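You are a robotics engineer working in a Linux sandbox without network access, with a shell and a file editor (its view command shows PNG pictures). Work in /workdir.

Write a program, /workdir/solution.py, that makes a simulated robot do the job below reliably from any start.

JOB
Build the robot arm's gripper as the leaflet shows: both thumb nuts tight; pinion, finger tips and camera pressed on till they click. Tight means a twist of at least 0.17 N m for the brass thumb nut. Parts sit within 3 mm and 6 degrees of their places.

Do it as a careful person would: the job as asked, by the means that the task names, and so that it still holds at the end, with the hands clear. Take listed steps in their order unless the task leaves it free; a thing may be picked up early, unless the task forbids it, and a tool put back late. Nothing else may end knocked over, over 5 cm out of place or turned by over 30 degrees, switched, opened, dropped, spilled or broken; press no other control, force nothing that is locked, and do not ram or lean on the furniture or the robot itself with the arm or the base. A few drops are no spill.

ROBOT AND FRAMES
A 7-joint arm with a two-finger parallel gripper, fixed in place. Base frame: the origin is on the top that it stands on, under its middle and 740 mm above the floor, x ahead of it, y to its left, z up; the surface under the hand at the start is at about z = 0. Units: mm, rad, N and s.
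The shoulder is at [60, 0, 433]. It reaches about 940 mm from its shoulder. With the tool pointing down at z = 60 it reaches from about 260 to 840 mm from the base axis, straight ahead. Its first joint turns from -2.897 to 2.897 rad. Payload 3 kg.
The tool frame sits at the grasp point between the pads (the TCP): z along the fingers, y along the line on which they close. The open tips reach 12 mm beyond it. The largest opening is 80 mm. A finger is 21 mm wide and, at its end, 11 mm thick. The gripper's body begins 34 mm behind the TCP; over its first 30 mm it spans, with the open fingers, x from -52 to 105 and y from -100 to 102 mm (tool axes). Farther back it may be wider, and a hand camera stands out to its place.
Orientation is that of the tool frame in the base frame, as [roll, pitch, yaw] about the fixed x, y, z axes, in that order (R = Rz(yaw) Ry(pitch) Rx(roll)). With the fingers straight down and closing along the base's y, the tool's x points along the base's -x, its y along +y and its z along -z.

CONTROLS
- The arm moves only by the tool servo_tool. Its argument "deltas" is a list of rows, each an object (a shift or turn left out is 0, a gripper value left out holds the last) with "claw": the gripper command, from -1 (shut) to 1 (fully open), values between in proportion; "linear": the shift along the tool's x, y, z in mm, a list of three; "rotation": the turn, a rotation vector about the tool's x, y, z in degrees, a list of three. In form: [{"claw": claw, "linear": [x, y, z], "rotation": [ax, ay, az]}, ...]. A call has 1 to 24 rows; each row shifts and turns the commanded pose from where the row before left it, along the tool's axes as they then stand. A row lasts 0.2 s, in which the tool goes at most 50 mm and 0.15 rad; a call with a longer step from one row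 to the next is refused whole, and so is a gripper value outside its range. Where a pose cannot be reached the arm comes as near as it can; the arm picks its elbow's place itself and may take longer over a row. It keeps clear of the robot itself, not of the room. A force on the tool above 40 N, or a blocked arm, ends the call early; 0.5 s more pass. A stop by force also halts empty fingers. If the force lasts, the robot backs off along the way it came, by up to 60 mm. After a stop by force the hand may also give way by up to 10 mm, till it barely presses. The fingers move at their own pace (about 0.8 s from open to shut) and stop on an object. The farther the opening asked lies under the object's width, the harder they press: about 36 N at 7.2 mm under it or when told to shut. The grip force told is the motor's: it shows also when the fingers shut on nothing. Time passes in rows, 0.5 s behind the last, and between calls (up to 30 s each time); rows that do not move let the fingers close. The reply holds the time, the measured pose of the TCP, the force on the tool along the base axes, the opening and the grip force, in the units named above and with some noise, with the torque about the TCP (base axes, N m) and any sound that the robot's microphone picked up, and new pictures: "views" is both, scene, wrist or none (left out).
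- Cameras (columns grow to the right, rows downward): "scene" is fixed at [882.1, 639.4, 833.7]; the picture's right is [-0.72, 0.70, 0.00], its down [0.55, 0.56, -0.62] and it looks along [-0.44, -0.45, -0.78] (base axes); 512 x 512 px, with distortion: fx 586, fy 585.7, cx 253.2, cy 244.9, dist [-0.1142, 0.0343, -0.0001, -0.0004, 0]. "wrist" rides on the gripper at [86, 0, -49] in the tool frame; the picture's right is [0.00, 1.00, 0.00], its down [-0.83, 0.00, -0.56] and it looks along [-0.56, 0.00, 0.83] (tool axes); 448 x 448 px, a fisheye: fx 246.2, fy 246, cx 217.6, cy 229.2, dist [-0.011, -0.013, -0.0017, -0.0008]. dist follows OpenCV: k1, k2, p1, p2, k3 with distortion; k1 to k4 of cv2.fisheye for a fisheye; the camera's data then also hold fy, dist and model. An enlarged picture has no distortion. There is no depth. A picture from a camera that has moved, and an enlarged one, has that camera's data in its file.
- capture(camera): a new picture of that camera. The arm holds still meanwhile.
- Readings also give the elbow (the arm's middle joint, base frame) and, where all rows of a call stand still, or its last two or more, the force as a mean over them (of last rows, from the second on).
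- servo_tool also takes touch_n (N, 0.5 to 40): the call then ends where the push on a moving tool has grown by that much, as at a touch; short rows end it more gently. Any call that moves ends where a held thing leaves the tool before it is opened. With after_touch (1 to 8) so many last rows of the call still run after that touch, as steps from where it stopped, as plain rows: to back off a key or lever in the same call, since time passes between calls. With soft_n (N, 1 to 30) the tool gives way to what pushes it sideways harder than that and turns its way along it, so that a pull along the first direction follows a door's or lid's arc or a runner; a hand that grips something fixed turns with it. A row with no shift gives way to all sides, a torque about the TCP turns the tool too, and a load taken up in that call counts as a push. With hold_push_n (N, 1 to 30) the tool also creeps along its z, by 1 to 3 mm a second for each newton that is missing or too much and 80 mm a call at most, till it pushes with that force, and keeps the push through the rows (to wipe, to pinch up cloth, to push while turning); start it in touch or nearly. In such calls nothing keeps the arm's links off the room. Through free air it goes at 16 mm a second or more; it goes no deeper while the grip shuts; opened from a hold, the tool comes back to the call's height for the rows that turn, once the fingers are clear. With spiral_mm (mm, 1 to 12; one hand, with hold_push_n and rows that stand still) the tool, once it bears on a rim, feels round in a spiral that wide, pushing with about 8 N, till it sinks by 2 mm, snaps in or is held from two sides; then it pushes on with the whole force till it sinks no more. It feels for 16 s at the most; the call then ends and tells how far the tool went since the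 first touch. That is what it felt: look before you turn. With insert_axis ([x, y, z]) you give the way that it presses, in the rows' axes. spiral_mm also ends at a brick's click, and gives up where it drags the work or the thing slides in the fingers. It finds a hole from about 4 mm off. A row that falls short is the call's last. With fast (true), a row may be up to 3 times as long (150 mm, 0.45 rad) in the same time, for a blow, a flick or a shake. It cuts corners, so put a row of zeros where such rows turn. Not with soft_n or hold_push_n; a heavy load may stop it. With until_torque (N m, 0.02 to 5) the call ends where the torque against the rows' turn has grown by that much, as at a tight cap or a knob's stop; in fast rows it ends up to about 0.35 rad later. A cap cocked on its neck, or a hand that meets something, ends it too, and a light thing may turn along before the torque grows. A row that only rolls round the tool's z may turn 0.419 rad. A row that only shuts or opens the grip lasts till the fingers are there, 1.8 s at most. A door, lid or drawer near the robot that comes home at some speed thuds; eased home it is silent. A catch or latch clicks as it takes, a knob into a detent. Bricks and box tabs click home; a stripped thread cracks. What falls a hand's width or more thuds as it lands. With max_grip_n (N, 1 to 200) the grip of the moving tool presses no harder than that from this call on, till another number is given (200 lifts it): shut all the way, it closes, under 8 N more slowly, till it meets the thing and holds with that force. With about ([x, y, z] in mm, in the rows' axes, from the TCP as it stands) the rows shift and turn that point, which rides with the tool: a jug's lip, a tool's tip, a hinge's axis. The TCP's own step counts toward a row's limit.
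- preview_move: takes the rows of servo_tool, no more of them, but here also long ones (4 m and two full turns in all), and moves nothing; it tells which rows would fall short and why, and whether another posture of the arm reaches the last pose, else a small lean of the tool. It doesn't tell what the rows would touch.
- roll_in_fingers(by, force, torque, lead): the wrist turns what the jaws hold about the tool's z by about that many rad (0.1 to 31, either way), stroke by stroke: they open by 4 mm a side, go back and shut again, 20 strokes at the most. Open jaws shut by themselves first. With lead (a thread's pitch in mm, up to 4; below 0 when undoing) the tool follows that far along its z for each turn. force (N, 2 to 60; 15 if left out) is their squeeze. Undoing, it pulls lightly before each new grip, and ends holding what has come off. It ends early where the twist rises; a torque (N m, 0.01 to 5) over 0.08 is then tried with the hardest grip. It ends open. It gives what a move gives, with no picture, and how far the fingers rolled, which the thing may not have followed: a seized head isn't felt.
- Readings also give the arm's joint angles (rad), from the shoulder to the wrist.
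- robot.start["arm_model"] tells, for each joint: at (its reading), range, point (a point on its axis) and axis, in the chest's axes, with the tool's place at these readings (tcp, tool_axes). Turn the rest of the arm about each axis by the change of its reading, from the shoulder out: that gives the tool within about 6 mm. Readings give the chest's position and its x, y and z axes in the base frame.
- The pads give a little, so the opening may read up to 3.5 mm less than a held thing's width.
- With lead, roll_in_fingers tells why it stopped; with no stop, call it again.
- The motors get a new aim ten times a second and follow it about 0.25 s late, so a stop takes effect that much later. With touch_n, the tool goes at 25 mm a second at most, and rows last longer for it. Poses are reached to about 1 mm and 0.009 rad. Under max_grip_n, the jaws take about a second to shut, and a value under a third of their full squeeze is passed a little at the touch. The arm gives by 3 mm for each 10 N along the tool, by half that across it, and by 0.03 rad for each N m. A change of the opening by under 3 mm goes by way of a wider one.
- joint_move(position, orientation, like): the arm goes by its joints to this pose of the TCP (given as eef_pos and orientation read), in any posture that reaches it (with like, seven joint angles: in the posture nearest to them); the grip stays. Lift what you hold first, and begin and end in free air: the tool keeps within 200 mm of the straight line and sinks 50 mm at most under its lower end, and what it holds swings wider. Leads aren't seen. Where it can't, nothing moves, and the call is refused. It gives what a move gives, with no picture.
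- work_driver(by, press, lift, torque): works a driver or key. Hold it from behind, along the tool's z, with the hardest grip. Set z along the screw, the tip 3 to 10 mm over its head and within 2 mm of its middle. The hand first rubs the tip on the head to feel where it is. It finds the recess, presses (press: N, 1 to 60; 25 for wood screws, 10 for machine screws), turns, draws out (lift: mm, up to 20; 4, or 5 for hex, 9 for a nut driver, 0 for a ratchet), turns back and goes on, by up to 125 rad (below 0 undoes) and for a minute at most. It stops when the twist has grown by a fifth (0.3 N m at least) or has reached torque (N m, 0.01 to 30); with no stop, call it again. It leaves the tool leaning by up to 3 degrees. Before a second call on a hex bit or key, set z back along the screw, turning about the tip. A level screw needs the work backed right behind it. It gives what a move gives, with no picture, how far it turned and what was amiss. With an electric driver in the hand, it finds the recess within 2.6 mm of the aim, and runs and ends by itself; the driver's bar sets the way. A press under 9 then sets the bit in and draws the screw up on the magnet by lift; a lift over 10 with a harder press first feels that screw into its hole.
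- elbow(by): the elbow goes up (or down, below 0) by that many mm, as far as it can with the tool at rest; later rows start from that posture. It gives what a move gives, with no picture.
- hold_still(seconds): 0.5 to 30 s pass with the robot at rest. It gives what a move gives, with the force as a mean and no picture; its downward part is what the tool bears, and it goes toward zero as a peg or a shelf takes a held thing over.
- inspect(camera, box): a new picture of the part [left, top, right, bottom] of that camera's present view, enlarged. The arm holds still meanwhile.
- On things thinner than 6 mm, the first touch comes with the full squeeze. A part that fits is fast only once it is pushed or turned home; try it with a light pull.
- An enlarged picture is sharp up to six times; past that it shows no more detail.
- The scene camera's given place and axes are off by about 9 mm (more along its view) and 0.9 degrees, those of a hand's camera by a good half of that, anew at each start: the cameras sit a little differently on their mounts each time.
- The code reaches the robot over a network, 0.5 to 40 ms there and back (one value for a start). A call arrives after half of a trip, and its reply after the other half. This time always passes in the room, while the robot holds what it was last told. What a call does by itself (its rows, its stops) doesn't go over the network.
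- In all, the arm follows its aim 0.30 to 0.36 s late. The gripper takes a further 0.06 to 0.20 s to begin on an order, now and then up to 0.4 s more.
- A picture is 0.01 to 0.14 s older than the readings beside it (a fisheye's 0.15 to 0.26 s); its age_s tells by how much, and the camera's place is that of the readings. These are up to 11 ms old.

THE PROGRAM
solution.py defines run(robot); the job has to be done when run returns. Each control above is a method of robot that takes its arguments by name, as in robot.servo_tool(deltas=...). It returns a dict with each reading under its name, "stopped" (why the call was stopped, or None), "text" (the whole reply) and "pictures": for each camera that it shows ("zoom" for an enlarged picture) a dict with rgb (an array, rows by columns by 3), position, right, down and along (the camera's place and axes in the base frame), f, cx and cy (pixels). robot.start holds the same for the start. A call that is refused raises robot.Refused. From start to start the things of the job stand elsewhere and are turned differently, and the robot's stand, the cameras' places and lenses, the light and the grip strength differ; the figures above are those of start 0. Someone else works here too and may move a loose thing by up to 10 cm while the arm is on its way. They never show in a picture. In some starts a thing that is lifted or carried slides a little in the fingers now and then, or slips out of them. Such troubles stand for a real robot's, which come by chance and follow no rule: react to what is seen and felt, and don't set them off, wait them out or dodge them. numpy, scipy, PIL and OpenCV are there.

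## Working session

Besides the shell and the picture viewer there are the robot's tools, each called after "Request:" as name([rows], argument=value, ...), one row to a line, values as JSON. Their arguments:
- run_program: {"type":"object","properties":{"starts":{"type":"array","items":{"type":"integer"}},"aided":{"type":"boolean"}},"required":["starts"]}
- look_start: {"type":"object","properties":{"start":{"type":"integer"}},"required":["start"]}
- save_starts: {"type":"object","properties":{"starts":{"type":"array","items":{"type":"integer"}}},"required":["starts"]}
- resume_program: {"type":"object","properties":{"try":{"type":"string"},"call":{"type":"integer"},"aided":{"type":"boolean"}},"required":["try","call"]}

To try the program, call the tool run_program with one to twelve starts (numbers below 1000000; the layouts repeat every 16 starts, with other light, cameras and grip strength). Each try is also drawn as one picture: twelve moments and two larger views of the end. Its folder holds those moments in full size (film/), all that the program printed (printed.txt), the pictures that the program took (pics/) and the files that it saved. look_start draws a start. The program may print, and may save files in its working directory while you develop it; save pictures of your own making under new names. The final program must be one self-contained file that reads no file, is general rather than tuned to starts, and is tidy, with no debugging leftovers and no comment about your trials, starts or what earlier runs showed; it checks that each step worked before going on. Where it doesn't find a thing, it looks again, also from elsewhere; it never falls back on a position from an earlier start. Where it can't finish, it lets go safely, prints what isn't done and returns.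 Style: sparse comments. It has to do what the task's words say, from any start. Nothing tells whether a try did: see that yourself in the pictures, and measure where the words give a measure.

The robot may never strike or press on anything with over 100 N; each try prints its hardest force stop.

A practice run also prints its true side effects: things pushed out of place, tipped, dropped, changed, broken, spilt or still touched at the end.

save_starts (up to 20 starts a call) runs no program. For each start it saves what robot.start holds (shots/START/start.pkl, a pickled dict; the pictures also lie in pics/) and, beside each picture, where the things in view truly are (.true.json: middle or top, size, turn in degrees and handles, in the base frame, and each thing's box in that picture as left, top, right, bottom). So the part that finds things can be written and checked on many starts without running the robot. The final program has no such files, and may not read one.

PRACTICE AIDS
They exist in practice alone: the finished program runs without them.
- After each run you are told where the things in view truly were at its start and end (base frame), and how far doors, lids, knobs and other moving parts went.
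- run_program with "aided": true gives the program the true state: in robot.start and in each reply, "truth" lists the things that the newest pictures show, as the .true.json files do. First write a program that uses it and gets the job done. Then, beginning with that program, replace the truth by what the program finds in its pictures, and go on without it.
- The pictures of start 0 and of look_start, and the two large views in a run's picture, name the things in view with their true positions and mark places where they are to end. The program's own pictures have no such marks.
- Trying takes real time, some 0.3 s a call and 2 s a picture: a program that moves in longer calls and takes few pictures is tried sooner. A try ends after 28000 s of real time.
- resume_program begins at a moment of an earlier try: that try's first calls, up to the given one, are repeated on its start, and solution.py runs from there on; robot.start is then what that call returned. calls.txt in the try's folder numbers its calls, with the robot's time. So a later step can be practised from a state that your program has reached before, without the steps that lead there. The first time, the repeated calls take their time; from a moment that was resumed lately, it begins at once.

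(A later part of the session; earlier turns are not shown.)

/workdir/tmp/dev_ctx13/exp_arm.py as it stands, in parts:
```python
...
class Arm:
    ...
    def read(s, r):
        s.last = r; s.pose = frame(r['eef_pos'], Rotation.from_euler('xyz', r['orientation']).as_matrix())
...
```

```bash
cd /workdir; python3 dev/final.py; wc -l solution.py; python3 -c "import ast;ast.parse(open('solution.py').read())"; sed -n 1,460p solution.py
```

```text
left over open 1
2044 lines; longest 143
2043 solution.py
import re
from contextlib import suppress
from functools import cached_property
from heapq import heappop, heappush
from itertools import chain, islice, product

import cv2
import numpy as np
from scipy import ndimage
from scipy.spatial import ConvexHull, cKDTree
from scipy.spatial.transform import Rotation


# ---------------------------------------------------------------- frames

UP = np.array([0.0, 0.0, 1.0])


def unit(vector):
    return vector / max(np.linalg.norm(vector), 1e-9)


def turn(vector):
    return Rotation.from_rotvec(np.asarray(vector, float)).as_matrix()


def frame(place=(0, 0, 0), axes=None):
    T = np.eye(4)
    T[:3, 3] = place
    if axes is not None:
        T[:3, :3] = axes
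    return T


def flat(x, y, z, yaw):
    return frame((x, y, z), turn((0, 0, yaw)))


def apply(T, points):
    return np.asarray(points, float) @ T[:3, :3].T + T[:3, 3]


def inverse(T):
    return frame(-T[:3, :3].T @ T[:3, 3], T[:3, :3].T)


def shifted(T, by):
    return frame(T[:3, 3] + by, T[:3, :3])


def yaw_of(T):
    return np.arctan2(T[1, 0], T[0, 0])


def wrap(angle, period=2 * np.pi):
    return (angle + period / 2) % period - period / 2


def rotation_between(A, B):
    """The rotation vector, in base axes, that takes A's axes to B's."""
    return Rotation.from_matrix(B[:3, :3] @ A[:3, :3].T).as_rotvec()


# ---------------------------------------------------------------- solids

class Solid:
    """A convex body: the hull of its corners, grown by a radius."""

    def __init__(self, corners, radius=0.0):
        self.corners = np.asarray(corners, float)
        self.radius = radius


def prism(outline, z0, z1, radius=0.0):
    return Solid([(x, y, z) for z in {z0 + radius, z1 - radius} for x, y in outline], radius)


def box(x0, x1, y0, y1, z0, z1, radius=0.0):
    r = radius
    return prism([(x, y) for x in (x0 + r, x1 - r) for y in (y0 + r, y1 - r)], z0, z1, r)


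def circle(x, y, r, n=36):
    a = np.arange(n) * 2 * np.pi / n
    return np.c_[x + r * np.cos(a), y + r * np.sin(a)]


def rod(x, y, r, z0, z1, radius=0.0):
    return prism(circle(x, y, r - radius), z0, z1, radius)


def rounded(hx, hy, r):
    ring = circle(0, 0, r, 24) @ turn((0, 0, np.pi / 24))[:2, :2] / np.cos(np.pi / 24)
    return ring + np.sign(ring) * (hx - r, hy - r)


def surface(solids, spacing):
    """Points all over the faces of the solids."""
    points = []
    for solid in solids:
        hull = ConvexHull(solid.corners)
        for corners, plane in zip(solid.corners[hull.simplices], hull.equations):
            n = int(np.linalg.norm(corners - corners[[1, 2, 0]], axis=1).max() / spacing) + 1
            shares = np.array([(i, j, n - i - j) for i in range(n + 1) for j in range(n + 1 - i)]) / n
            points.append(shares @ corners + plane[:3] * solid.radius)
    points = np.concatenate(points)
    points = points[np.argsort(-np.abs(points).sum(1))]
    return points[np.unique(np.round(points / spacing), axis=0, return_index=True)[1]]


def bounds(solids):
    return (np.min([s.corners.min(0) - s.radius for s in solids], 0),
            np.max([s.corners.max(0) + s.radius for s in solids], 0))


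def distance_to_block(origin, rays, solid, T, margin=0.0):
    """How far the rays go before they meet the solid's bounding box; inf where they miss it."""
    low, high = bounds([solid])
    start, along = apply(inverse(T), origin), rays @ T[:3, :3] + 1e-9
    a, b = (low - margin - start) / along, (high + margin - start) / along
    enter, leave = np.minimum(a, b).max(1), np.maximum(a, b).min(1)
    return np.where((enter < leave) & (leave > 0), enter, np.inf)


def behind(eye, points, blocks):
    """Which of the points the blocks hide from the eye."""
    ways = np.linalg.norm(points - eye, axis=1)
    hidden = np.zeros(len(points), bool)
    for solid, T in blocks:
        hidden |= distance_to_block(eye, (points - eye) / ways[:, None], solid, T, 0.5) < ways - 3
    return hidden


# ---------------------------------------------------------------- pictures

class View:
    """A picture with its camera, and the solids of the hand where they show in it."""

    def __init__(self, picture):
        self.picture = picture
        self.rgb = np.asarray(picture['rgb'])
        self.focal = np.array([picture['f'], picture.get('fy', picture['f'])])
        self.centre = np.array([picture['cx'], picture['cy']])
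        self.model = picture.get('model')
        self.dist = np.asarray(picture.get('dist', ()), float)
        axes = np.array([picture['right'], picture['down'], picture['along']], float)
        u, _, vt = np.linalg.svd(axes)
        self.pose = frame(picture['position'], (u @ vt).T)
        self.inks = {}
        self.hand = []

    def depth(self, points):
        return (points - self.pose[:3, 3]) @ self.pose[:3, 2]

    def project(self, points):
        q = (np.atleast_2d(points) - self.pose[:3, 3]) @ self.pose[:3, :3]
        if self.model == 'fisheye':
            r = np.maximum(np.hypot(q[:, 0], q[:, 1]), 1e-9)
            t = np.arctan2(r, q[:, 2])
            xy = q[:, :2] * (t * np.polyval([*self.dist[::-1], 1], np.minimum(t * t, 2)) / r)[:, None]
        else:
            xy = q[:, :2] / np.maximum(q[:, 2:], 1e-3)
            if self.model:
                r2 = np.minimum((xy ** 2).sum(1, keepdims=True), 1)
                xy = xy * (1 + self.dist[0] * r2 + self.dist[1] * r2 ** 2)
        return xy * self.focal + self.centre

    def rays(self, pixels):
        seen = (np.atleast_2d(pixels) - self.centre) / self.focal
        if self.model == 'fisheye':
            r = np.maximum(np.linalg.norm(seen, axis=1), 1e-9)
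            t = r
            for _ in range(6):
                t = r / np.polyval([*self.dist[::-1], 1], np.minimum(t * t, 2))
            q = np.c_[seen * (np.sin(t) / r)[:, None], np.cos(t)]
        else:
            xy = seen
            for _ in range(6 if self.model else 0):
                r2 = (xy ** 2).sum(1, keepdims=True)
                xy = seen / (1 + self.dist[0] * r2 + self.dist[1] * r2 ** 2)
            q = np.c_[xy, np.ones(len(xy))]
        return q / np.linalg.norm(q, axis=1, keepdims=True) @ self.pose[:3, :3].T

    def on_level(self, pixels, z):
        rays = self.rays(pixels)
        return self.pose[:3, 3] + rays * ((z - self.pose[2, 3]) / np.minimum(rays[:, 2], -0.02))[:, None]

    def ink(self, name):
        """A one-channel picture in which the named colour is high."""
        if name not in self.inks:
            rgb = cv2.GaussianBlur(self.rgb.astype(np.float32), (0, 0), 0.8)
            r, g, b = np.moveaxis(rgb, 2, 0)
            total = r + g + b + 45
            self.inks[name] = {
                'light': lambda: total / total.mean() / 2,
                'dark': lambda: -total / total.mean() / 2,
                'black': lambda: -1.5 * (2 * g - r - b) / total - total / total.mean() / 2,
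                'white': lambda: (r - 0.3 * g) / total.mean() * 2,
                'blue': lambda: (2 * b - r - g) / total,
                'warm': lambda: 2 * (r - b) / total,
                'green': lambda: 3 * (2 * g - r - b) / total - total / total.mean() / 3,
            }[name]()
        return self.inks[name]


def sample(image, pixels):
    pixels = pixels.astype(np.float32)
    return cv2.remap(image, pixels[..., 0], pixels[..., 1], cv2.INTER_LINEAR, borderMode=cv2.BORDER_REPLICATE)


def hull_of(view, solid, T):
    """The solid's outline in the picture: corner numbers, pixels, outward normals, radius in pixels."""
    corners = apply(T, solid.corners)
    pixels = view.project(corners)
    order = cv2.convexHull(pixels.astype(np.float32), returnPoints=False)[:, 0]
    ring = pixels[order]
    sides = np.roll(ring, -1, 0) - ring
    normals = np.c_[sides[:, 1], -sides[:, 0]] / np.maximum(np.linalg.norm(sides, axis=1, keepdims=True), 1e-9)
    return order, ring, normals, solid.radius * view.focal[0] / max(view.depth(corners.mean(0)), 1)


def within(hull, pixels, margin):
    _, ring, normals, radius = hull
    return (pixels @ normals.T - (ring * normals).sum(1)).max(1) < radius + margin


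def outline(view, solids, T, hiding=(), spacing=4.0):
    """Points on the joint outline of the solids: in their frame, normals in the picture, radii."""
    hulls = [hull_of(view, s, T) for s in solids]
    points, normals, radii, owner = [], [], [], []
    for i, (solid, (order, ring, outward, _)) in enumerate(zip(solids, hulls)):
        ends = np.r_[0, np.cumsum(np.linalg.norm(np.roll(ring, -1, 0) - ring, axis=1))]
        at = np.linspace(0, ends[-1], int(np.clip(ends[-1] / spacing, 4, 400)), endpoint=False) + 1e-3
        side = np.clip(np.searchsorted(ends, at) - 1, 0, len(order) - 1)
        share = ((at - ends[side]) / np.maximum(np.diff(ends)[side], 1e-9))[:, None]
        points.append(solid.corners[order[side]] * (1 - share) + solid.corners[np.roll(order, -1)[side]] * share)
        normals.append(outward[side])
        radii.append(np.full(len(at), solid.radius))
        owner.append(np.full(len(at), i))
    points, normals, radii, owner = map(np.concatenate, (points, normals, radii, owner))
    pixels = edge_pixels(view, apply(T, points), normals, radii)
    keep = ((pixels > 4) & (pixels < np.array(view.rgb.shape[1::-1]) - 5)).all(1)
    for i, hull in enumerate(hulls):
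        keep &= (owner == i) | ~within(hull, pixels + 2 * normals, 0.3)
    for solid, place in view.hand:
        keep &= ~within(hull_of(view, solid, place), pixels, 5)
    keep &= ~behind(view.pose[:3, 3], apply(T, points), hiding)
    return points[keep], normals[keep], radii[keep]


def edge_pixels(view, points, normals, radii):
    """Where rounded edges show: a sphere off the lens axis is drawn wider."""
    rays = points - view.pose[:3, 3]
    across = np.c_[-normals[:, 1], normals[:, 0], np.zeros(len(normals))] @ view.pose[:3, :3].T
    out = np.cross(across, rays)
    out /= np.maximum(np.linalg.norm(out, axis=1, keepdims=True), 1e-9)
    return view.project(points + out * radii[:, None])


def find_edges(view, ink, pixels, normals, reach):
    """The offsets along the normals at which the ink drops most, and the size of the drop."""
    steps = np.arange(-reach - 3, reach + 3.1, 0.5)
    line = pixels[:, None] + normals[:, None] * steps[:, None]
    side = np.c_[-normals[:, 1], normals[:, 0]][:, None]
    level = sum(sample(view.ink(ink), line + k * side) for k in (-1, 0, 1)) / 3
    drop = level[:, :-4] - level[:, 4:]
    at = steps[2:-2]
    best = np.argmax((drop * np.exp(-0.5 * (at / (reach + 1)) ** 2))[:, 2:-2], axis=1) + 2
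    rows = np.arange(len(pixels))
    strength = drop[rows, best]
    colour = sum(sample(view.rgb.astype(np.float32), line + k * side) for k in (-1, 0, 1))
    change = np.linalg.norm(colour[:, :-4] - colour[:, 4:], axis=2)
    near = best[:, None] + np.arange(-2, 3)
    best = np.clip(best + np.argmax(change[rows[:, None], near], axis=1) - 2, 1, len(at) - 2)
    a, b, c = (change[rows, best + k] for k in (-1, 0, 1))
    return at[best] + 0.25 * np.clip((a - c) / np.minimum(a - 2 * b + c, -1e-6), -2, 2), strength


def fit_edges(scene, start, spread, reaches=(12, 8, 5, 3, 3)):
    """Fits parameters so that model outlines meet the edges in pictures.

    scene(x) lists (view, pose, features, hiding), a feature being (solids, ink); spread is
    how far each parameter is expected to lie from its start. Returns the parameters, the
    share of the outline that was matched, and the parameters' standard errors.
    """
    start, spread = np.asarray(start, float), np.asarray(spread, float)
    x = start.copy()
    step = np.minimum(spread * 1e-3, 1e-3)
    for reach in reaches:
        marks = []
        for i, (view, T, features, hiding) in enumerate(scene(x)):
            found = []
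            for solids, ink in features:
                points, normals, radii = outline(view, solids, T, hiding)
                if len(points):
                    pixels = edge_pixels(view, apply(T, points), normals, radii)
                    offset, strength = find_edges(view, ink, pixels, normals, reach)
                    bulge = ((pixels - view.project(apply(T, points))) * normals).sum(1)
                    leeway = np.maximum(0.45 * view.focal[0] / np.linalg.norm(apply(T, points) - view.pose[:3, 3], axis=1), 1.5)
                    found.append((points, normals, (pixels * normals).sum(1) + offset - bulge, strength, leeway))
            if found:
                marks.append((i, *map(np.concatenate, zip(*found))))
        if not marks:
            return x, 0.0, spread

        def misses(x):
            now = scene(x)
            return np.concatenate([(now[i][0].project(apply(now[i][1], p)) * n).sum(1) - at for i, p, n, at, *_ in marks])

        trust = np.clip((np.concatenate([m[4] for m in marks]) - 0.01) / 0.05, 0, 1)
        miss = misses(x)
        J = np.array([(misses(x + d) - miss) / d.sum() for d in np.diag(step)]).T
        move = np.zeros(len(x))
        for scale in np.geomspace(reach, max(reach / 4, 0.7), 8):
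            left = miss + J @ move
            weight = trust / (1 + (left / scale) ** 2) ** 2 / 9
            H = J.T @ (J * weight[:, None]) + np.diag(spread ** -2.0)
            move = -np.linalg.solve(H, J.T @ (miss * weight) + (x - start) / spread ** 2)
        x = x + move
    scene(x)
    matched = np.mean((np.abs(miss + J @ move) < np.concatenate([m[5] for m in marks])) & (trust > 0.3))
    return x, matched, np.sqrt(np.diag(np.linalg.inv(H)))


# ---------------------------------------------------------------- the kit
# Each part has its origin on its underside. The housing's is on the table, under the servo's
# shaft, with the camera's peg at +x, +y.

POCKET_FLOOR, DECK, RIM, POST_TOP, STUD_TOP = 7.0, 34.8, 40.5, 59.5, 74.6
STUDS = (46.0, -46.0)
PEG = (50.0, 48.0)
JAW_POST = 38.0


def jaw_solids():
    teeth = [prism([(x - 2.1, 18.8), (x + 2.1, 18.8), (x + 0.5, 14.1), (x - 0.5, 14.1), (x, 21)], 0, 24)
             for x in -72.7 + 2 * np.pi * np.arange(12)]
    return [box(-76, 5, 18.8, 30.9, 0, 24), box(-5, 5, -8, 20, 14.5, 24), box(-5, 5, -8, 8, 14.5, 43.8),
            box(-2.9, 2.9, -5, 5, 42, 56.8, 0.5), *teeth]


def pinion_solids():
    tooth = np.array([(12.5, -1.7), (12.5, 1.7), (16, 1.35), (16, -1.35), (17.9, 0.5), (17.9, -0.5)])
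    return [rod(0, 0, 13.5, 1, 11.2), *[prism(tooth @ turn((0, 0, k * np.pi / 8))[:2, :2], 1, 11.2) for k in range(16)]]


SOLIDS = {
    'housing': [box(-83.8, 83.8, -58, 58, 0, 6), prism(rounded(66, 57, 6.5), 6, DECK),
                *[rod(0, y, 7.4, DECK, POST_TOP) for y in STUDS], *[rod(0, y, 2.9, POST_TOP, STUD_TOP, 0.5) for y in STUDS],
                *[box(*sides, DECK, RIM) for sides in ((-66, 66, 31.4, 34.9), (-66, 66, -34.9, -31.4), (62, 66, -34.9, 34.9),
                                                       (-66, -62, -34.9, 34.9), (20, 62, -13.7, 13.7), (-62, -40, -13.7, 13.7))]],
    'peg': [box(PEG[0] - 4, PEG[0] + 4, PEG[1] - 4, PEG[1] + 4, DECK, 46.4, 0.4)],
    'servo': [box(-30, 10, -10, 10, 0, 37.2, 0.5), box(-37, 17, -9.8, 9.8, 27.8, 29.8, 0.3),
              rod(0, 0, 6.3, 36, 39.6), rod(0, 0, 3, 39.1, 46.2, 0.5)],
    'pinion': pinion_solids(),
    'jaw': jaw_solids(),
    'bridge': [prism(rounded(18.5, 56.5, 8.5), 0, 4, 0.5), box(-8, 8, -14, 14, 0, 16, 1)],
    'nut': [rod(0, 0, 12.15, 4.5, 14), rod(0, 0, 7, 0, 5)],
    'tip': [box(-7.5, 7.5, -10, 10, 0, 23.2, 1.8)],
    'camera': [box(-9, 9, -9, 9, 0, 22.3, 1.6), rod(0, 0, 6.5, 21, 27.8, 0.5)],
    'leaflet': [Solid([(x, y, z) for x in (-210, 210) for y, z in ((0, 0), (0, 297), (-172, 87.4))])],
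    'wall': [box(-900, 900, -262, -260, 0, 600)],
    'stand': [box(-230, 147, -135, 215, 70, 100), rod(0, 0, 109, 0, 70), rod(-185, 165, 38, 100, 600)],
}
LEAFLET_LEAN = frame(axes=turn((0.47, 0, 0)))
POCKET = box(-30.5, 10.5, -10.5, 10.5, DECK, DECK)

# Outlines that show as edges, each with the ink that is higher inside it.
FEATURES = {
    'housing': [(SOLIDS['housing'], 'white'), (SOLIDS['peg'], 'dark'), ([POCKET], 'dark'),
                ([box(20.1, 62, -13.7, 13.7, 40.2, 40.2)], 'light'), ([box(-62, -40.1, -13.7, 13.7, 40.2, 40.2)], 'light'),
                ([box(-62, 62, -31.4, 31.4, RIM, RIM)], 'dark')],
    'servo': [(SOLIDS['servo'][:3], 'dark'), (SOLIDS['servo'][3:], 'warm')],
    'pinion': [(SOLIDS['pinion'], 'warm')],
    'jaw': [(SOLIDS['jaw'], 'blue')],
    'bridge': [(SOLIDS['bridge'], 'black')],
    'nut': [(SOLIDS['nut'], 'warm')],
    'tip': [(SOLIDS['tip'], 'warm')],
    'camera': [(SOLIDS['camera'][:1], 'green'), (SOLIDS['camera'][1:], 'black')],
}
# The mouths of through holes, underneath and on top.
HOLES = {'bridge': [[rod(0, y, 3.5, z, z) for y in STUDS] for z in (0, 4)], 'nut': [[rod(0, 0, 3.65, z, z)] for z in (0, 14)]}
SOCKETS = {'tip': (2.9, 5, 0), 'pinion': (3, 3, 1)}
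SHAFT = surface([rod(0, 0, 5, 40, 46)], 1)
COUNT = {'bridge': 1, 'servo': 1, 'pinion': 1, 'jaw': 2, 'nut': 2, 'tip': 2, 'camera': 1}
SYMMETRY = {'housing': 2, 'servo': 1, 'pinion': 16, 'jaw': 1, 'bridge': 2, 'nut': 24, 'tip': 2, 'camera': 4}
SURFACES = {kind: surface(solids, {'leaflet': 12, 'wall': 35, 'stand': 8}.get(kind, 3)) for kind, solids in SOLIDS.items()}
SURFACES['bridge'] = surface([box(-18.5, 18.5, -56.5, 56.5, 0, 4), SOLIDS['bridge'][1]], 3)


class Step:
    """A part's place on the housing, how far above it the part meets its guide, and the side of the jaw that guides it."""

    def __init__(self, name, kind, place, entry, jaw=0):
        self.name, self.kind, self.seat, self.entry, self.jaw = name, kind, flat(*place), entry, jaw


STEPS = [
    Step('servo', 'servo', (0, 0, POCKET_FLOOR, 0), 28),
    Step('pinion', 'pinion', (0, 0, 46.6, 0), 7),
    Step('jaw 1', 'jaw', (JAW_POST, 0, DECK, 0), 23.5),
    Step('jaw 2', 'jaw', (-JAW_POST, 0, DECK, np.pi), 23.5, 1),
    Step('bridge plate', 'bridge', (0, 0, POST_TOP, 0), 15.5),
    *[Step(f'thumb nut {k + 1}', 'nut', (0, y, POST_TOP + 4, 0), 11.5) for k, y in enumerate(STUDS)],
    *[Step(f'finger tip {k + 1}', 'tip', (side * JAW_POST, 0, DECK + 43.8, 0), 13.5, side) for k, side in enumerate((1, -1))],
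    Step('camera', 'camera', (*PEG, DECK, 0), 12),
]


class Thing:
    def __init__(self, kind, pose, score=1.0):
        self.kind, self.pose, self.score = kind, pose, score
        self.grade = 0.0

    def overlaps(self, other):
        large = {self.kind, other.kind} <= {'servo', 'bridge'} or self.kind == other.kind == 'jaw'
        return np.linalg.norm((self.middle - other.middle)[:2]) < (30 if large else 12)

    def coincides(self, other):
        return self.upright and np.linalg.norm((self.pose - other.pose)[:3, 3]) < 3.5

    @property
    def middle(self):
        return apply(self.pose, np.mean(bounds(SOLIDS[self.kind]), 0))

    @property
    def upright(self):
        return self.pose[2, 2] > np.cos(0.12)

    @property
    def on_side(self):
        return abs(self.pose[2, 2]) < 0.3

    @property
    def radius(self):
        return np.linalg.norm(np.ptp(SURFACES[self.kind], axis=0)) / 2

    @property
    def flipped(self):
        """The other way of lying that has the same outline."""
        centre, spin = np.mean(bounds(SOLIDS[self.kind]), 0), turn((0, 0, np.pi) if self.kind == 'servo' else (np.pi, 0, 0))
        return Thing(self.kind, self.pose @ frame(centre - spin @ centre, spin), self.score)

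    @property
    def points(self):
        return apply(self.pose, SURFACES[self.kind])

    @property
    def blocks(self):
        return [(solid, self.pose) for solid in SOLIDS[self.kind][:8 if self.kind == 'housing' else 4]]


# ---------------------------------------------------------------- finding things

def tints(view):
    r, g, b = np.moveaxis(np.log(cv2.GaussianBlur(view.rgb.astype(np.float32), (0, 0), 0.6) + 8), 2, 0)
    return np.dstack([r - g, b - g, g])


def table_tint(view, guess=None):
```

Request:
run_program(starts=[600,601,602,603,604,605,606,607,608,609,610,611], aided=false)

```text
start 600: the program ran to its end; ended at 887 s after 524 calls; force stops 0; side effects: none; picture: runs/076_start600/film.png
truly, at the start (base frame, mm): black gripper servo middle [553.0, 80.0, 23.0], turned -129.0 degrees; blue toothed jaw middle [339.0, 249.0, 29.0], turned 72.0 degrees; blue toothed jaw middle [860.0, 235.0, 29.0], turned 104.0 degrees; grey bridge plate middle [275.0, 79.0, 8.0], turned 118.0 degrees; orange pinion middle [700.0, 240.0, 6.0], turned -180.0 degrees; red finger tip middle [375.0, 159.0, 12.0], turned 48.0 degrees; red finger tip middle [243.0, 324.0, 12.0], turned 162.0 degrees; brass thumb nut middle [465.0, 313.0, 7.0], turned 29.0 degrees; brass thumb nut middle [401.0, 216.0, 7.0], turned 6.0 degrees; green camera middle [455.0, 79.0, 14.0], turned -21.0 degrees; leaflet middle [542.0, -124.0, 133.0], turned -171.0 degrees
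truly, at the end (base frame, mm): black gripper servo middle [490.0, 190.0, 30.0], turned -179.0 degrees; blue toothed jaw middle [502.0, 201.0, 63.0], turned 1.0 degrees; blue toothed jaw middle [499.0, 179.0, 63.0], turned 180.0 degrees; grey bridge plate middle [500.0, 190.0, 67.0], turned 0.0 degrees; red finger tip middle [538.0, 190.0, 90.0], turned 0.0 degrees; red finger tip middle [463.0, 190.0, 90.0], turned 180.0 degrees; brass thumb nut middle [500.0, 236.0, 71.0], turned -111.0 degrees; brass thumb nut middle [500.0, 144.0, 71.0], turned 171.0 degrees; green camera middle [550.0, 238.0, 48.0], turned 0.0 degrees; leaflet middle [542.0, -124.0, 133.0], turned -171.0 degrees
The gripper is built.

start 601: the program ran to its end; ended at 1020 s after 580 calls; force stops 0; side effects: none; picture: runs/076_start601/film.png
truly, at the start (base frame, mm): black gripper servo middle [728.0, 74.0, 23.0], turned 68.0 degrees; blue toothed jaw middle [534.0, 269.0, 29.0], turned -67.0 degrees; blue toothed jaw middle [830.0, 207.0, 29.0], turned -86.0 degrees; grey bridge plate middle [375.0, 219.0, 8.0], turned -73.0 degrees; orange pinion middle [606.0, 79.0, 6.0], turned 164.0 degrees; red finger tip middle [597.0, 252.0, 12.0], turned 180.0 degrees; red finger tip middle [645.0, 143.0, 12.0], turned -64.0 degrees; brass thumb nut middle [417.0, 26.0, 7.0], turned 20.0 degrees; brass thumb nut middle [287.0, 310.0, 7.0], turned 165.0 degrees; green camera middle [440.0, 287.0, 14.0], turned -112.0 degrees
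truly, at the end (base frame, mm): black gripper servo middle [490.0, 140.0, 30.0], turned -180.0 degrees; blue toothed jaw middle [502.0, 151.0, 63.0], turned 0.0 degrees; blue toothed jaw middle [498.0, 129.0, 63.0], turned -180.0 degrees; grey bridge plate middle [500.0, 140.0, 67.0], turned 0.0 degrees; orange pinion middle [500.0, 140.0, 52.0], turned 158.0 degrees; red finger tip middle [538.0, 140.0, 90.0], turned 180.0 degrees; red finger tip middle [463.0, 140.0, 90.0], turned 0.0 degrees; brass thumb nut middle [500.0, 186.0, 71.0], turned 158.0 degrees; brass thumb nut middle [500.0, 94.0, 71.0], turned 141.0 degrees; green camera middle [550.0, 188.0, 48.0], turned -90.0 degrees; leaflet middle [543.0, -173.0, 133.0], turned -167.0 degrees
Servo: the servo slipped out of the fingers.
Jaw 1: the jaw slipped out of the fingers.
Jaw 1: the jaw slipped out of the fingers.
The gripper is built.

start 602: the program ran to its end; ended at 1099 s after 643 calls; force stops 0; side effects: none; picture: runs/076_start602/film.png
truly, at the start (base frame, mm): black gripper servo middle [656.0, 285.0, 23.0], turned -122.0 degrees; blue toothed jaw middle [405.0, 114.0, 29.0], turned 103.0 degrees; blue toothed jaw middle [733.0, 24.0, 29.0], turned -4.0 degrees; grey bridge plate middle [183.0, 137.0, 8.0], turned -37.0 degrees; orange pinion middle [679.0, 143.0, 6.0], turned 177.0 degrees; red finger tip middle [176.0, 234.0, 12.0], turned 119.0 degrees; red finger tip middle [441.0, 226.0, 12.0], turned -59.0 degrees; brass thumb nut middle [381.0, 284.0, 7.0], turned 41.0 degrees; brass thumb nut middle [352.0, 226.0, 7.0], turned -136.0 degrees; green camera middle [447.0, -17.0, 14.0], turned -62.0 degrees
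truly, at the end (base frame, mm): black gripper servo middle [490.0, 140.0, 30.0], turned -180.0 degrees; blue toothed jaw middle [502.0, 151.0, 63.0], turned 0.0 degrees; blue toothed jaw middle [498.0, 129.0, 63.0], turned 180.0 degrees; grey bridge plate middle [501.0, 140.0, 67.0], turned 0.0 degrees; red finger tip middle [462.0, 140.0, 90.0], turned 0.0 degrees; red finger tip middle [538.0, 140.0, 90.0], turned 0.0 degrees; brass thumb nut middle [500.0, 94.0, 71.0], turned -18.0 degrees; brass thumb nut middle [500.0, 186.0, 71.0], turned 28.0 degrees; green camera middle [550.0, 188.0, 48.0], turned 90.0 degrees; leaflet middle [424.0, -156.0, 133.0], turned 177.0 degrees
Jaw 2: the jaw slipped out of the fingers.
Jaw 2: the jaw is not where it was seen.
Bridge plate: the bridge is not where it was seen.
The gripper is built.

start 603: the program ran to its end; ended at 914 s after 546 calls; force stops 0; side effects: none; picture: runs/076_start603/film.png
truly, at the start (base frame, mm): black gripper servo middle [645.0, 110.0, 23.0], turned 141.0 degrees; blue toothed jaw middle [739.0, 322.0, 29.0], turned -18.0 degrees; blue toothed jaw middle [767.0, 103.0, 29.0], turned -28.0 degrees; grey bridge plate middle [185.0, 82.0, 8.0], turned -156.0 degrees; orange pinion middle [596.0, 340.0, 6.0], turned -16.0 degrees; red finger tip middle [340.0, 260.0, 12.0], turned 160.0 degrees; red finger tip middle [652.0, 190.0, 12.0], turned -48.0 degrees; brass thumb nut middle [242.0, 269.0, 7.0], turned 152.0 degrees; brass thumb nut middle [498.0, 303.0, 7.0], turned 77.0 degrees; green camera middle [387.0, 220.0, 14.0], turned 8.0 degrees; leaflet middle [527.0, -67.0, 133.0], turned -180.0 degrees
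truly, at the end (base frame, mm): black gripper servo middle [490.0, 190.0, 30.0], turned 179.0 degrees; blue toothed jaw middle [503.0, 201.0, 63.0], turned 0.0 degrees; blue toothed jaw middle [497.0, 178.0, 63.0], turned 180.0 degrees; grey bridge plate middle [501.0, 190.0, 67.0], turned -180.0 degrees; red finger tip middle [539.0, 190.0, 90.0], turned 179.0 degrees; red finger tip middle [461.0, 190.0, 90.0], turned -1.0 degrees; brass thumb nut middle [500.0, 144.0, 71.0], turned 87.0 degrees; brass thumb nut middle [500.0, 236.0, 71.0], turned 94.0 degrees; green camera middle [550.0, 238.0, 48.0], turned 90.0 degrees; leaflet middle [527.0, -67.0, 133.0], turned -180.0 degrees
Jaw 2: the jaw is not where it was seen.
The gripper is built.

start 604: the program ran to its end; ended at 801 s after 485 calls; force stops 0; side effects: none; picture: runs/076_start604/film.png
truly, at the start (base frame, mm): black gripper servo middle [640.0, 121.0, 23.0], turned -155.0 degrees; blue toothed jaw middle [747.0, 57.0, 29.0], turned 104.0 degrees; blue toothed jaw middle [758.0, 261.0, 29.0], turned -56.0 degrees; grey bridge plate middle [153.0, 122.0, 8.0], turned -85.0 degrees; orange pinion middle [579.0, 278.0, 6.0], turned 165.0 degrees; red finger tip middle [370.0, 154.0, 12.0], turned 142.0 degrees; red finger tip middle [432.0, 42.0, 12.0], turned -172.0 degrees; brass thumb nut middle [332.0, 201.0, 7.0], turned -17.0 degrees; brass thumb nut middle [347.0, 45.0, 7.0], turned -63.0 degrees; green camera middle [380.0, 237.0, 14.0], turned -140.0 degrees; leaflet middle [515.0, -139.0, 133.0], turned -179.0 degrees
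truly, at the end (base frame, mm): black gripper servo middle [490.0, 140.0, 30.0], turned 180.0 degrees; blue toothed jaw middle [497.0, 128.0, 63.0], turned 180.0 degrees; blue toothed jaw middle [502.0, 152.0, 63.0], turned 0.0 degrees; grey bridge plate middle [501.0, 140.0, 67.0], turned 0.0 degrees; red finger tip middle [462.0, 140.0, 90.0], turned -180.0 degrees; red finger tip middle [538.0, 140.0, 90.0], turned 180.0 degrees; brass thumb nut middle [500.0, 186.0, 71.0], turned 147.0 degrees; brass thumb nut middle [500.0, 94.0, 71.0], turned 44.0 degrees; green camera middle [550.0, 188.0, 48.0], turned 180.0 degrees; leaflet middle [515.0, -139.0, 133.0], turned -179.0 degrees
The gripper is built.

start 605: the program ran to its end; ended at 1231 s after 725 calls; force stops 0; side effects: none; picture: runs/076_start605/film.png
truly, at the start (base frame, mm): black gripper servo middle [477.0, -414.0, 23.0], turned 38.0 degrees; blue toothed jaw middle [220.0, -247.0, 29.0], turned -174.0 degrees; blue toothed jaw middle [252.0, -40.0, 29.0], turned 70.0 degrees; grey bridge plate middle [668.0, -409.0, 8.0], turned 19.0 degrees; orange pinion middle [286.0, -112.0, 6.0], turned -63.0 degrees; red finger tip middle [352.0, -377.0, 12.0], turned -16.0 degrees; red finger tip middle [477.0, -485.0, 12.0], turned -82.0 degrees; brass thumb nut middle [416.0, -161.0, 7.0], turned 143.0 degrees; brass thumb nut middle [666.0, -516.0, 7.0], turned 144.0 degrees; green camera middle [530.0, -281.0, 14.0], turned -156.0 degrees; leaflet middle [557.0, -65.0, 133.0], turned -50.0 degrees
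truly, at the end (base frame, mm): black gripper servo middle [403.0, -319.0, 30.0], turned -45.0 degrees; blue toothed jaw middle [387.0, -318.0, 63.0], turned 135.0 degrees; blue toothed jaw middle [406.0, -305.0, 63.0], turned -45.0 degrees; grey bridge plate middle [397.0, -311.0, 67.0], turned -45.0 degrees; red finger tip middle [370.0, -285.0, 90.0], turned -45.0 degrees; red finger tip middle [424.0, -338.0, 90.0], turned -45.0 degrees; brass thumb nut middle [363.0, -344.0, 71.0], turned -161.0 degrees; brass thumb nut middle [428.0, -279.0, 71.0], turned -146.0 degrees; green camera middle [327.0, -310.0, 48.0], turned 45.0 degrees; leaflet middle [557.0, -65.0, 133.0], turned -50.0 degrees
Jaw 2: the jaw is not where it was seen.
Thumb nut 2: the nut slipped out of the fingers.
Thumb nut 2: the nut slipped out of the fingers.
Thumb nut 2: the nut slipped out of the fingers.
The gripper is built.

start 606: the program ran to its end; ended at 860 s after 522 calls; force stops 0; side effects: none; picture: runs/076_start606/film.png
truly, at the start (base frame, mm): black gripper servo middle [636.0, 317.0, 23.0], turned -13.0 degrees; blue toothed jaw middle [735.0, 84.0, 29.0], turned -24.0 degrees; blue toothed jaw middle [467.0, 290.0, 29.0], turned -26.0 degrees; grey bridge plate middle [158.0, 179.0, 8.0], turned -145.0 degrees; orange pinion middle [753.0, 214.0, 6.0], turned 113.0 degrees; red finger tip middle [251.0, 347.0, 12.0], turned 43.0 degrees; red finger tip middle [228.0, 270.0, 12.0], turned 170.0 degrees; brass thumb nut middle [379.0, 90.0, 7.0], turned 125.0 degrees; brass thumb nut middle [316.0, 280.0, 7.0], turned 146.0 degrees; green camera middle [313.0, 164.0, 14.0], turned 159.0 degrees
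truly, at the end (base frame, mm): black gripper servo middle [490.0, 190.0, 30.0], turned -180.0 degrees; blue toothed jaw middle [497.0, 179.0, 63.0], turned 180.0 degrees; blue toothed jaw middle [502.0, 201.0, 63.0], turned 0.0 degrees; grey bridge plate middle [501.0, 190.0, 67.0], turned 180.0 degrees; red finger tip middle [537.0, 190.0, 90.0], turned 0.0 degrees; red finger tip middle [462.0, 190.0, 90.0], turned 180.0 degrees; brass thumb nut middle [500.0, 236.0, 71.0], turned -119.0 degrees; brass thumb nut middle [500.0, 144.0, 71.0], turned 130.0 degrees; green camera middle [550.0, 238.0, 48.0], turned -180.0 degrees; leaflet middle [563.0, -111.0, 133.0], turned 174.0 degrees
The gripper is built.

start 607: the program ran to its end; ended at 945 s after 569 calls; force stops 0; side effects: none; picture: runs/076_start607/film.png
truly, at the start (base frame, mm): black gripper servo middle [100.0, 371.0, 23.0], turned 63.0 degrees; blue toothed jaw middle [402.0, 749.0, 29.0], turned 179.0 degrees; blue toothed jaw middle [536.0, 661.0, 29.0], turned -165.0 degrees; grey bridge plate middle [221.0, 303.0, 8.0], turned -83.0 degrees; orange pinion middle [307.0, 581.0, 6.0], turned 71.0 degrees; red finger tip middle [337.0, 399.0, 12.0], turned 131.0 degrees; red finger tip middle [261.0, 131.0, 12.0], turned -31.0 degrees; brass thumb nut middle [-48.0, 295.0, 7.0], turned 63.0 degrees; brass thumb nut middle [29.0, 337.0, 7.0], turned -124.0 degrees; green camera middle [123.0, 267.0, 14.0], turned -8.0 degrees; leaflet middle [529.0, 298.0, 133.0], turned -144.0 degrees
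truly, at the end (base frame, mm): black gripper servo middle [247.0, 445.0, 30.0], turned -135.0 degrees; blue toothed jaw middle [247.0, 462.0, 63.0], turned 45.0 degrees; blue toothed jaw middle [261.0, 443.0, 63.0], turned -135.0 degrees; grey bridge plate middle [254.0, 453.0, 67.0], turned -135.0 degrees; orange pinion middle [254.0, 452.0, 52.0], turned 90.0 degrees; red finger tip middle [281.0, 479.0, 90.0], turned -135.0 degrees; red finger tip middle [228.0, 426.0, 90.0], turned 45.0 degrees; brass thumb nut middle [287.0, 420.0, 71.0], turned -4.0 degrees; brass thumb nut middle [222.0, 485.0, 71.0], turned 28.0 degrees; green camera middle [256.0, 522.0, 48.0], turned -45.0 degrees; leaflet middle [529.0, 298.0, 133.0], turned -144.0 degrees
The gripper is built.

start 608: the program ran to its end; ended at 914 s after 569 calls; force stops 0; side effects: none; picture: runs/076_start608/film.png
truly, at the start (base frame, mm): black gripper servo middle [559.0, 328.0, 23.0], turned 78.0 degrees; blue toothed jaw middle [782.0, 256.0, 29.0], turned 73.0 degrees; blue toothed jaw middle [328.0, 146.0, 29.0], turned 17.0 degrees; grey bridge plate middle [145.0, 198.0, 8.0], turned -3.0 degrees; orange pinion middle [502.0, 74.0, 6.0], turned -92.0 degrees; red finger tip middle [355.0, 291.0, 12.0], turned -165.0 degrees; red finger tip middle [402.0, 183.0, 12.0], turned 26.0 degrees; brass thumb nut middle [579.0, 265.0, 7.0], turned -120.0 degrees; brass thumb nut middle [372.0, 338.0, 7.0], turned 147.0 degrees; green camera middle [438.0, 314.0, 14.0], turned -22.0 degrees
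truly, at the end (base frame, mm): black gripper servo middle [490.0, 190.0, 30.0], turned -180.0 degrees; blue toothed jaw middle [498.0, 178.0, 63.0], turned 180.0 degrees; blue toothed jaw middle [502.0, 202.0, 63.0], turned 0.0 degrees; grey bridge plate middle [501.0, 190.0, 67.0], turned 0.0 degrees; red finger tip middle [538.0, 190.0, 90.0], turned 180.0 degrees; red finger tip middle [462.0, 190.0, 90.0], turned 0.0 degrees; brass thumb nut middle [500.0, 144.0, 71.0], turned -10.0 degrees; brass thumb nut middle [500.0, 236.0, 71.0], turned -70.0 degrees; green camera middle [550.0, 238.0, 48.0], turned -90.0 degrees; leaflet middle [388.0, -107.0, 133.0], turned 180.0 degrees
The gripper is built.

start 609: the program ran to its end; ended at 901 s after 557 calls; force stops 0; side effects: none; picture: runs/076_start609/film.png
truly, at the start (base frame, mm): black gripper servo middle [629.0, 198.0, 23.0], turned -66.0 degrees; blue toothed jaw middle [624.0, 276.0, 29.0], turned -165.0 degrees; blue toothed jaw middle [525.0, 61.0, 29.0], turned 50.0 degrees; grey bridge plate middle [372.0, 101.0, 8.0], turned 71.0 degrees; orange pinion middle [322.0, 245.0, 6.0], turned -60.0 degrees; red finger tip middle [235.0, 109.0, 12.0], turned 112.0 degrees; red finger tip middle [340.0, 344.0, 12.0], turned -149.0 degrees; brass thumb nut middle [544.0, 228.0, 8.0], turned 107.0 degrees; brass thumb nut middle [399.0, 275.0, 7.0], turned -107.0 degrees; green camera middle [250.0, 218.0, 14.0], turned 18.0 degrees; leaflet middle [434.0, -116.0, 133.0], turned 177.0 degrees
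truly, at the end (base frame, mm): black gripper servo middle [440.0, 190.0, 30.0], turned -179.0 degrees; blue toothed jaw middle [448.0, 179.0, 63.0], turned 180.0 degrees; blue toothed jaw middle [452.0, 202.0, 63.0], turned 0.0 degrees; grey bridge plate middle [450.0, 190.0, 67.0], turned 0.0 degrees; red finger tip middle [412.0, 190.0, 90.0], turned 0.0 degrees; red finger tip middle [488.0, 190.0, 90.0], turned -180.0 degrees; brass thumb nut middle [450.0, 144.0, 71.0], turned 94.0 degrees; brass thumb nut middle [450.0, 236.0, 71.0], turned -25.0 degrees; green camera middle [500.0, 238.0, 48.0], turned -90.0 degrees; leaflet middle [434.0, -116.0, 133.0], turned 177.0 degrees
Jaw 2: the jaw is not where it was seen.
The gripper is built.

start 610: the program ran to its end; ended at 1232 s after 713 calls; force stops 0; side effects: none; picture: runs/076_start610/film.png
truly, at the start (base frame, mm): black gripper servo middle [275.0, 6.0, 23.0], turned -16.0 degrees; blue toothed jaw middle [424.0, 48.0, 29.0], turned -73.0 degrees; blue toothed jaw middle [501.0, 116.0, 29.0], turned -42.0 degrees; grey bridge plate middle [548.0, 506.0, 8.0], turned 74.0 degrees; orange pinion middle [561.0, 226.0, 6.0], turned 172.0 degrees; red finger tip middle [552.0, 155.0, 12.0], turned 26.0 degrees; red finger tip middle [649.0, 411.0, 12.0], turned 97.0 degrees; brass thumb nut middle [625.0, 272.0, 7.0], turned -178.0 degrees; brass thumb nut middle [310.0, 318.0, 7.0], turned -21.0 degrees; green camera middle [581.0, 291.0, 14.0], turned -131.0 degrees
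truly, at the end (base frame, mm): black gripper servo middle [460.0, 261.0, 30.0], turned 44.0 degrees; blue toothed jaw middle [446.0, 264.0, 63.0], turned 45.0 degrees; blue toothed jaw middle [459.0, 244.0, 63.0], turned -135.0 degrees; grey bridge plate middle [452.0, 254.0, 67.0], turned 45.0 degrees; red finger tip middle [425.0, 228.0, 90.0], turned 45.0 degrees; red finger tip middle [480.0, 281.0, 90.0], turned 44.0 degrees; brass thumb nut middle [485.0, 222.0, 71.0], turned -20.0 degrees; brass thumb nut middle [420.0, 287.0, 71.0], turned 177.0 degrees; green camera middle [451.0, 185.0, 48.0], turned 135.0 degrees; leaflet middle [223.0, 470.0, 133.0], turned 41.0 degrees
Jaw 1: the jaw slipped out of the fingers.
Jaw 1: the jaw slipped out of the fingers.
Jaw 1: the fingers did not close on the jaw.
Jaw 1: the jaw slipped out of the fingers.
Thumb nut 1: the fingers did not close on the nut.
Finger tip 2: the tip slipped out of the fingers.
The gripper is built.

start 611: the program ran to its end; ended at 743 s after 487 calls; force stops 0; side effects: none; picture: runs/076_start611/film.png
truly, at the start (base frame, mm): black gripper servo middle [493.0, -200.0, 23.0], turned -26.0 degrees; blue toothed jaw middle [673.0, -553.0, 29.0], turned 127.0 degrees; blue toothed jaw middle [476.0, -452.0, 29.0], turned 86.0 degrees; grey bridge plate middle [237.0, -139.0, 8.0], turned 120.0 degrees; orange pinion middle [645.0, -401.0, 6.0], turned -179.0 degrees; red finger tip middle [497.0, -366.0, 12.0], turned 46.0 degrees; red finger tip middle [255.0, 31.0, 12.0], turned -39.0 degrees; brass thumb nut middle [395.0, -184.0, 8.0], turned 153.0 degrees; brass thumb nut middle [327.0, -143.0, 7.0], turned 84.0 degrees; green camera middle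 [435.0, -74.0, 14.0], turned -35.0 degrees; leaflet middle [214.0, -469.0, 133.0], turned 132.0 degrees
truly, at the end (base frame, mm): black gripper servo middle [410.0, -283.0, 30.0], turned 135.0 degrees; blue toothed jaw middle [407.0, -297.0, 63.0], turned 135.0 degrees; blue toothed jaw middle [427.0, -284.0, 63.0], turned -45.0 degrees; grey bridge plate middle [418.0, -290.0, 67.0], turned 135.0 degrees; orange pinion middle [417.0, -290.0, 52.0], turned 157.0 degrees; red finger tip middle [497.0, -366.0, 12.0], turned 46.0 degrees; red finger tip middle [255.0, 31.0, 12.0], turned -39.0 degrees; brass thumb nut middle [122.0, -236.0, 7.0], turned -2.0 degrees; brass thumb nut middle [450.0, -257.0, 71.0], turned -133.0 degrees; green camera middle [435.0, -74.0, 14.0], turned -35.0 degrees; leaflet middle [214.0, -469.0, 133.0], turned 132.0 degrees
Thumb nut 2: the nut slipped out of the fingers.
Thumb nut 2: the hand cannot get at the nut.
Thumb nut 2: the hand cannot get at the nut.
Thumb nut 2: the hand cannot get at the nut.
Stopped: no loose nut was found.
Not fitted: thumb nut 2, finger tip 1, finger tip 2, camera.
```

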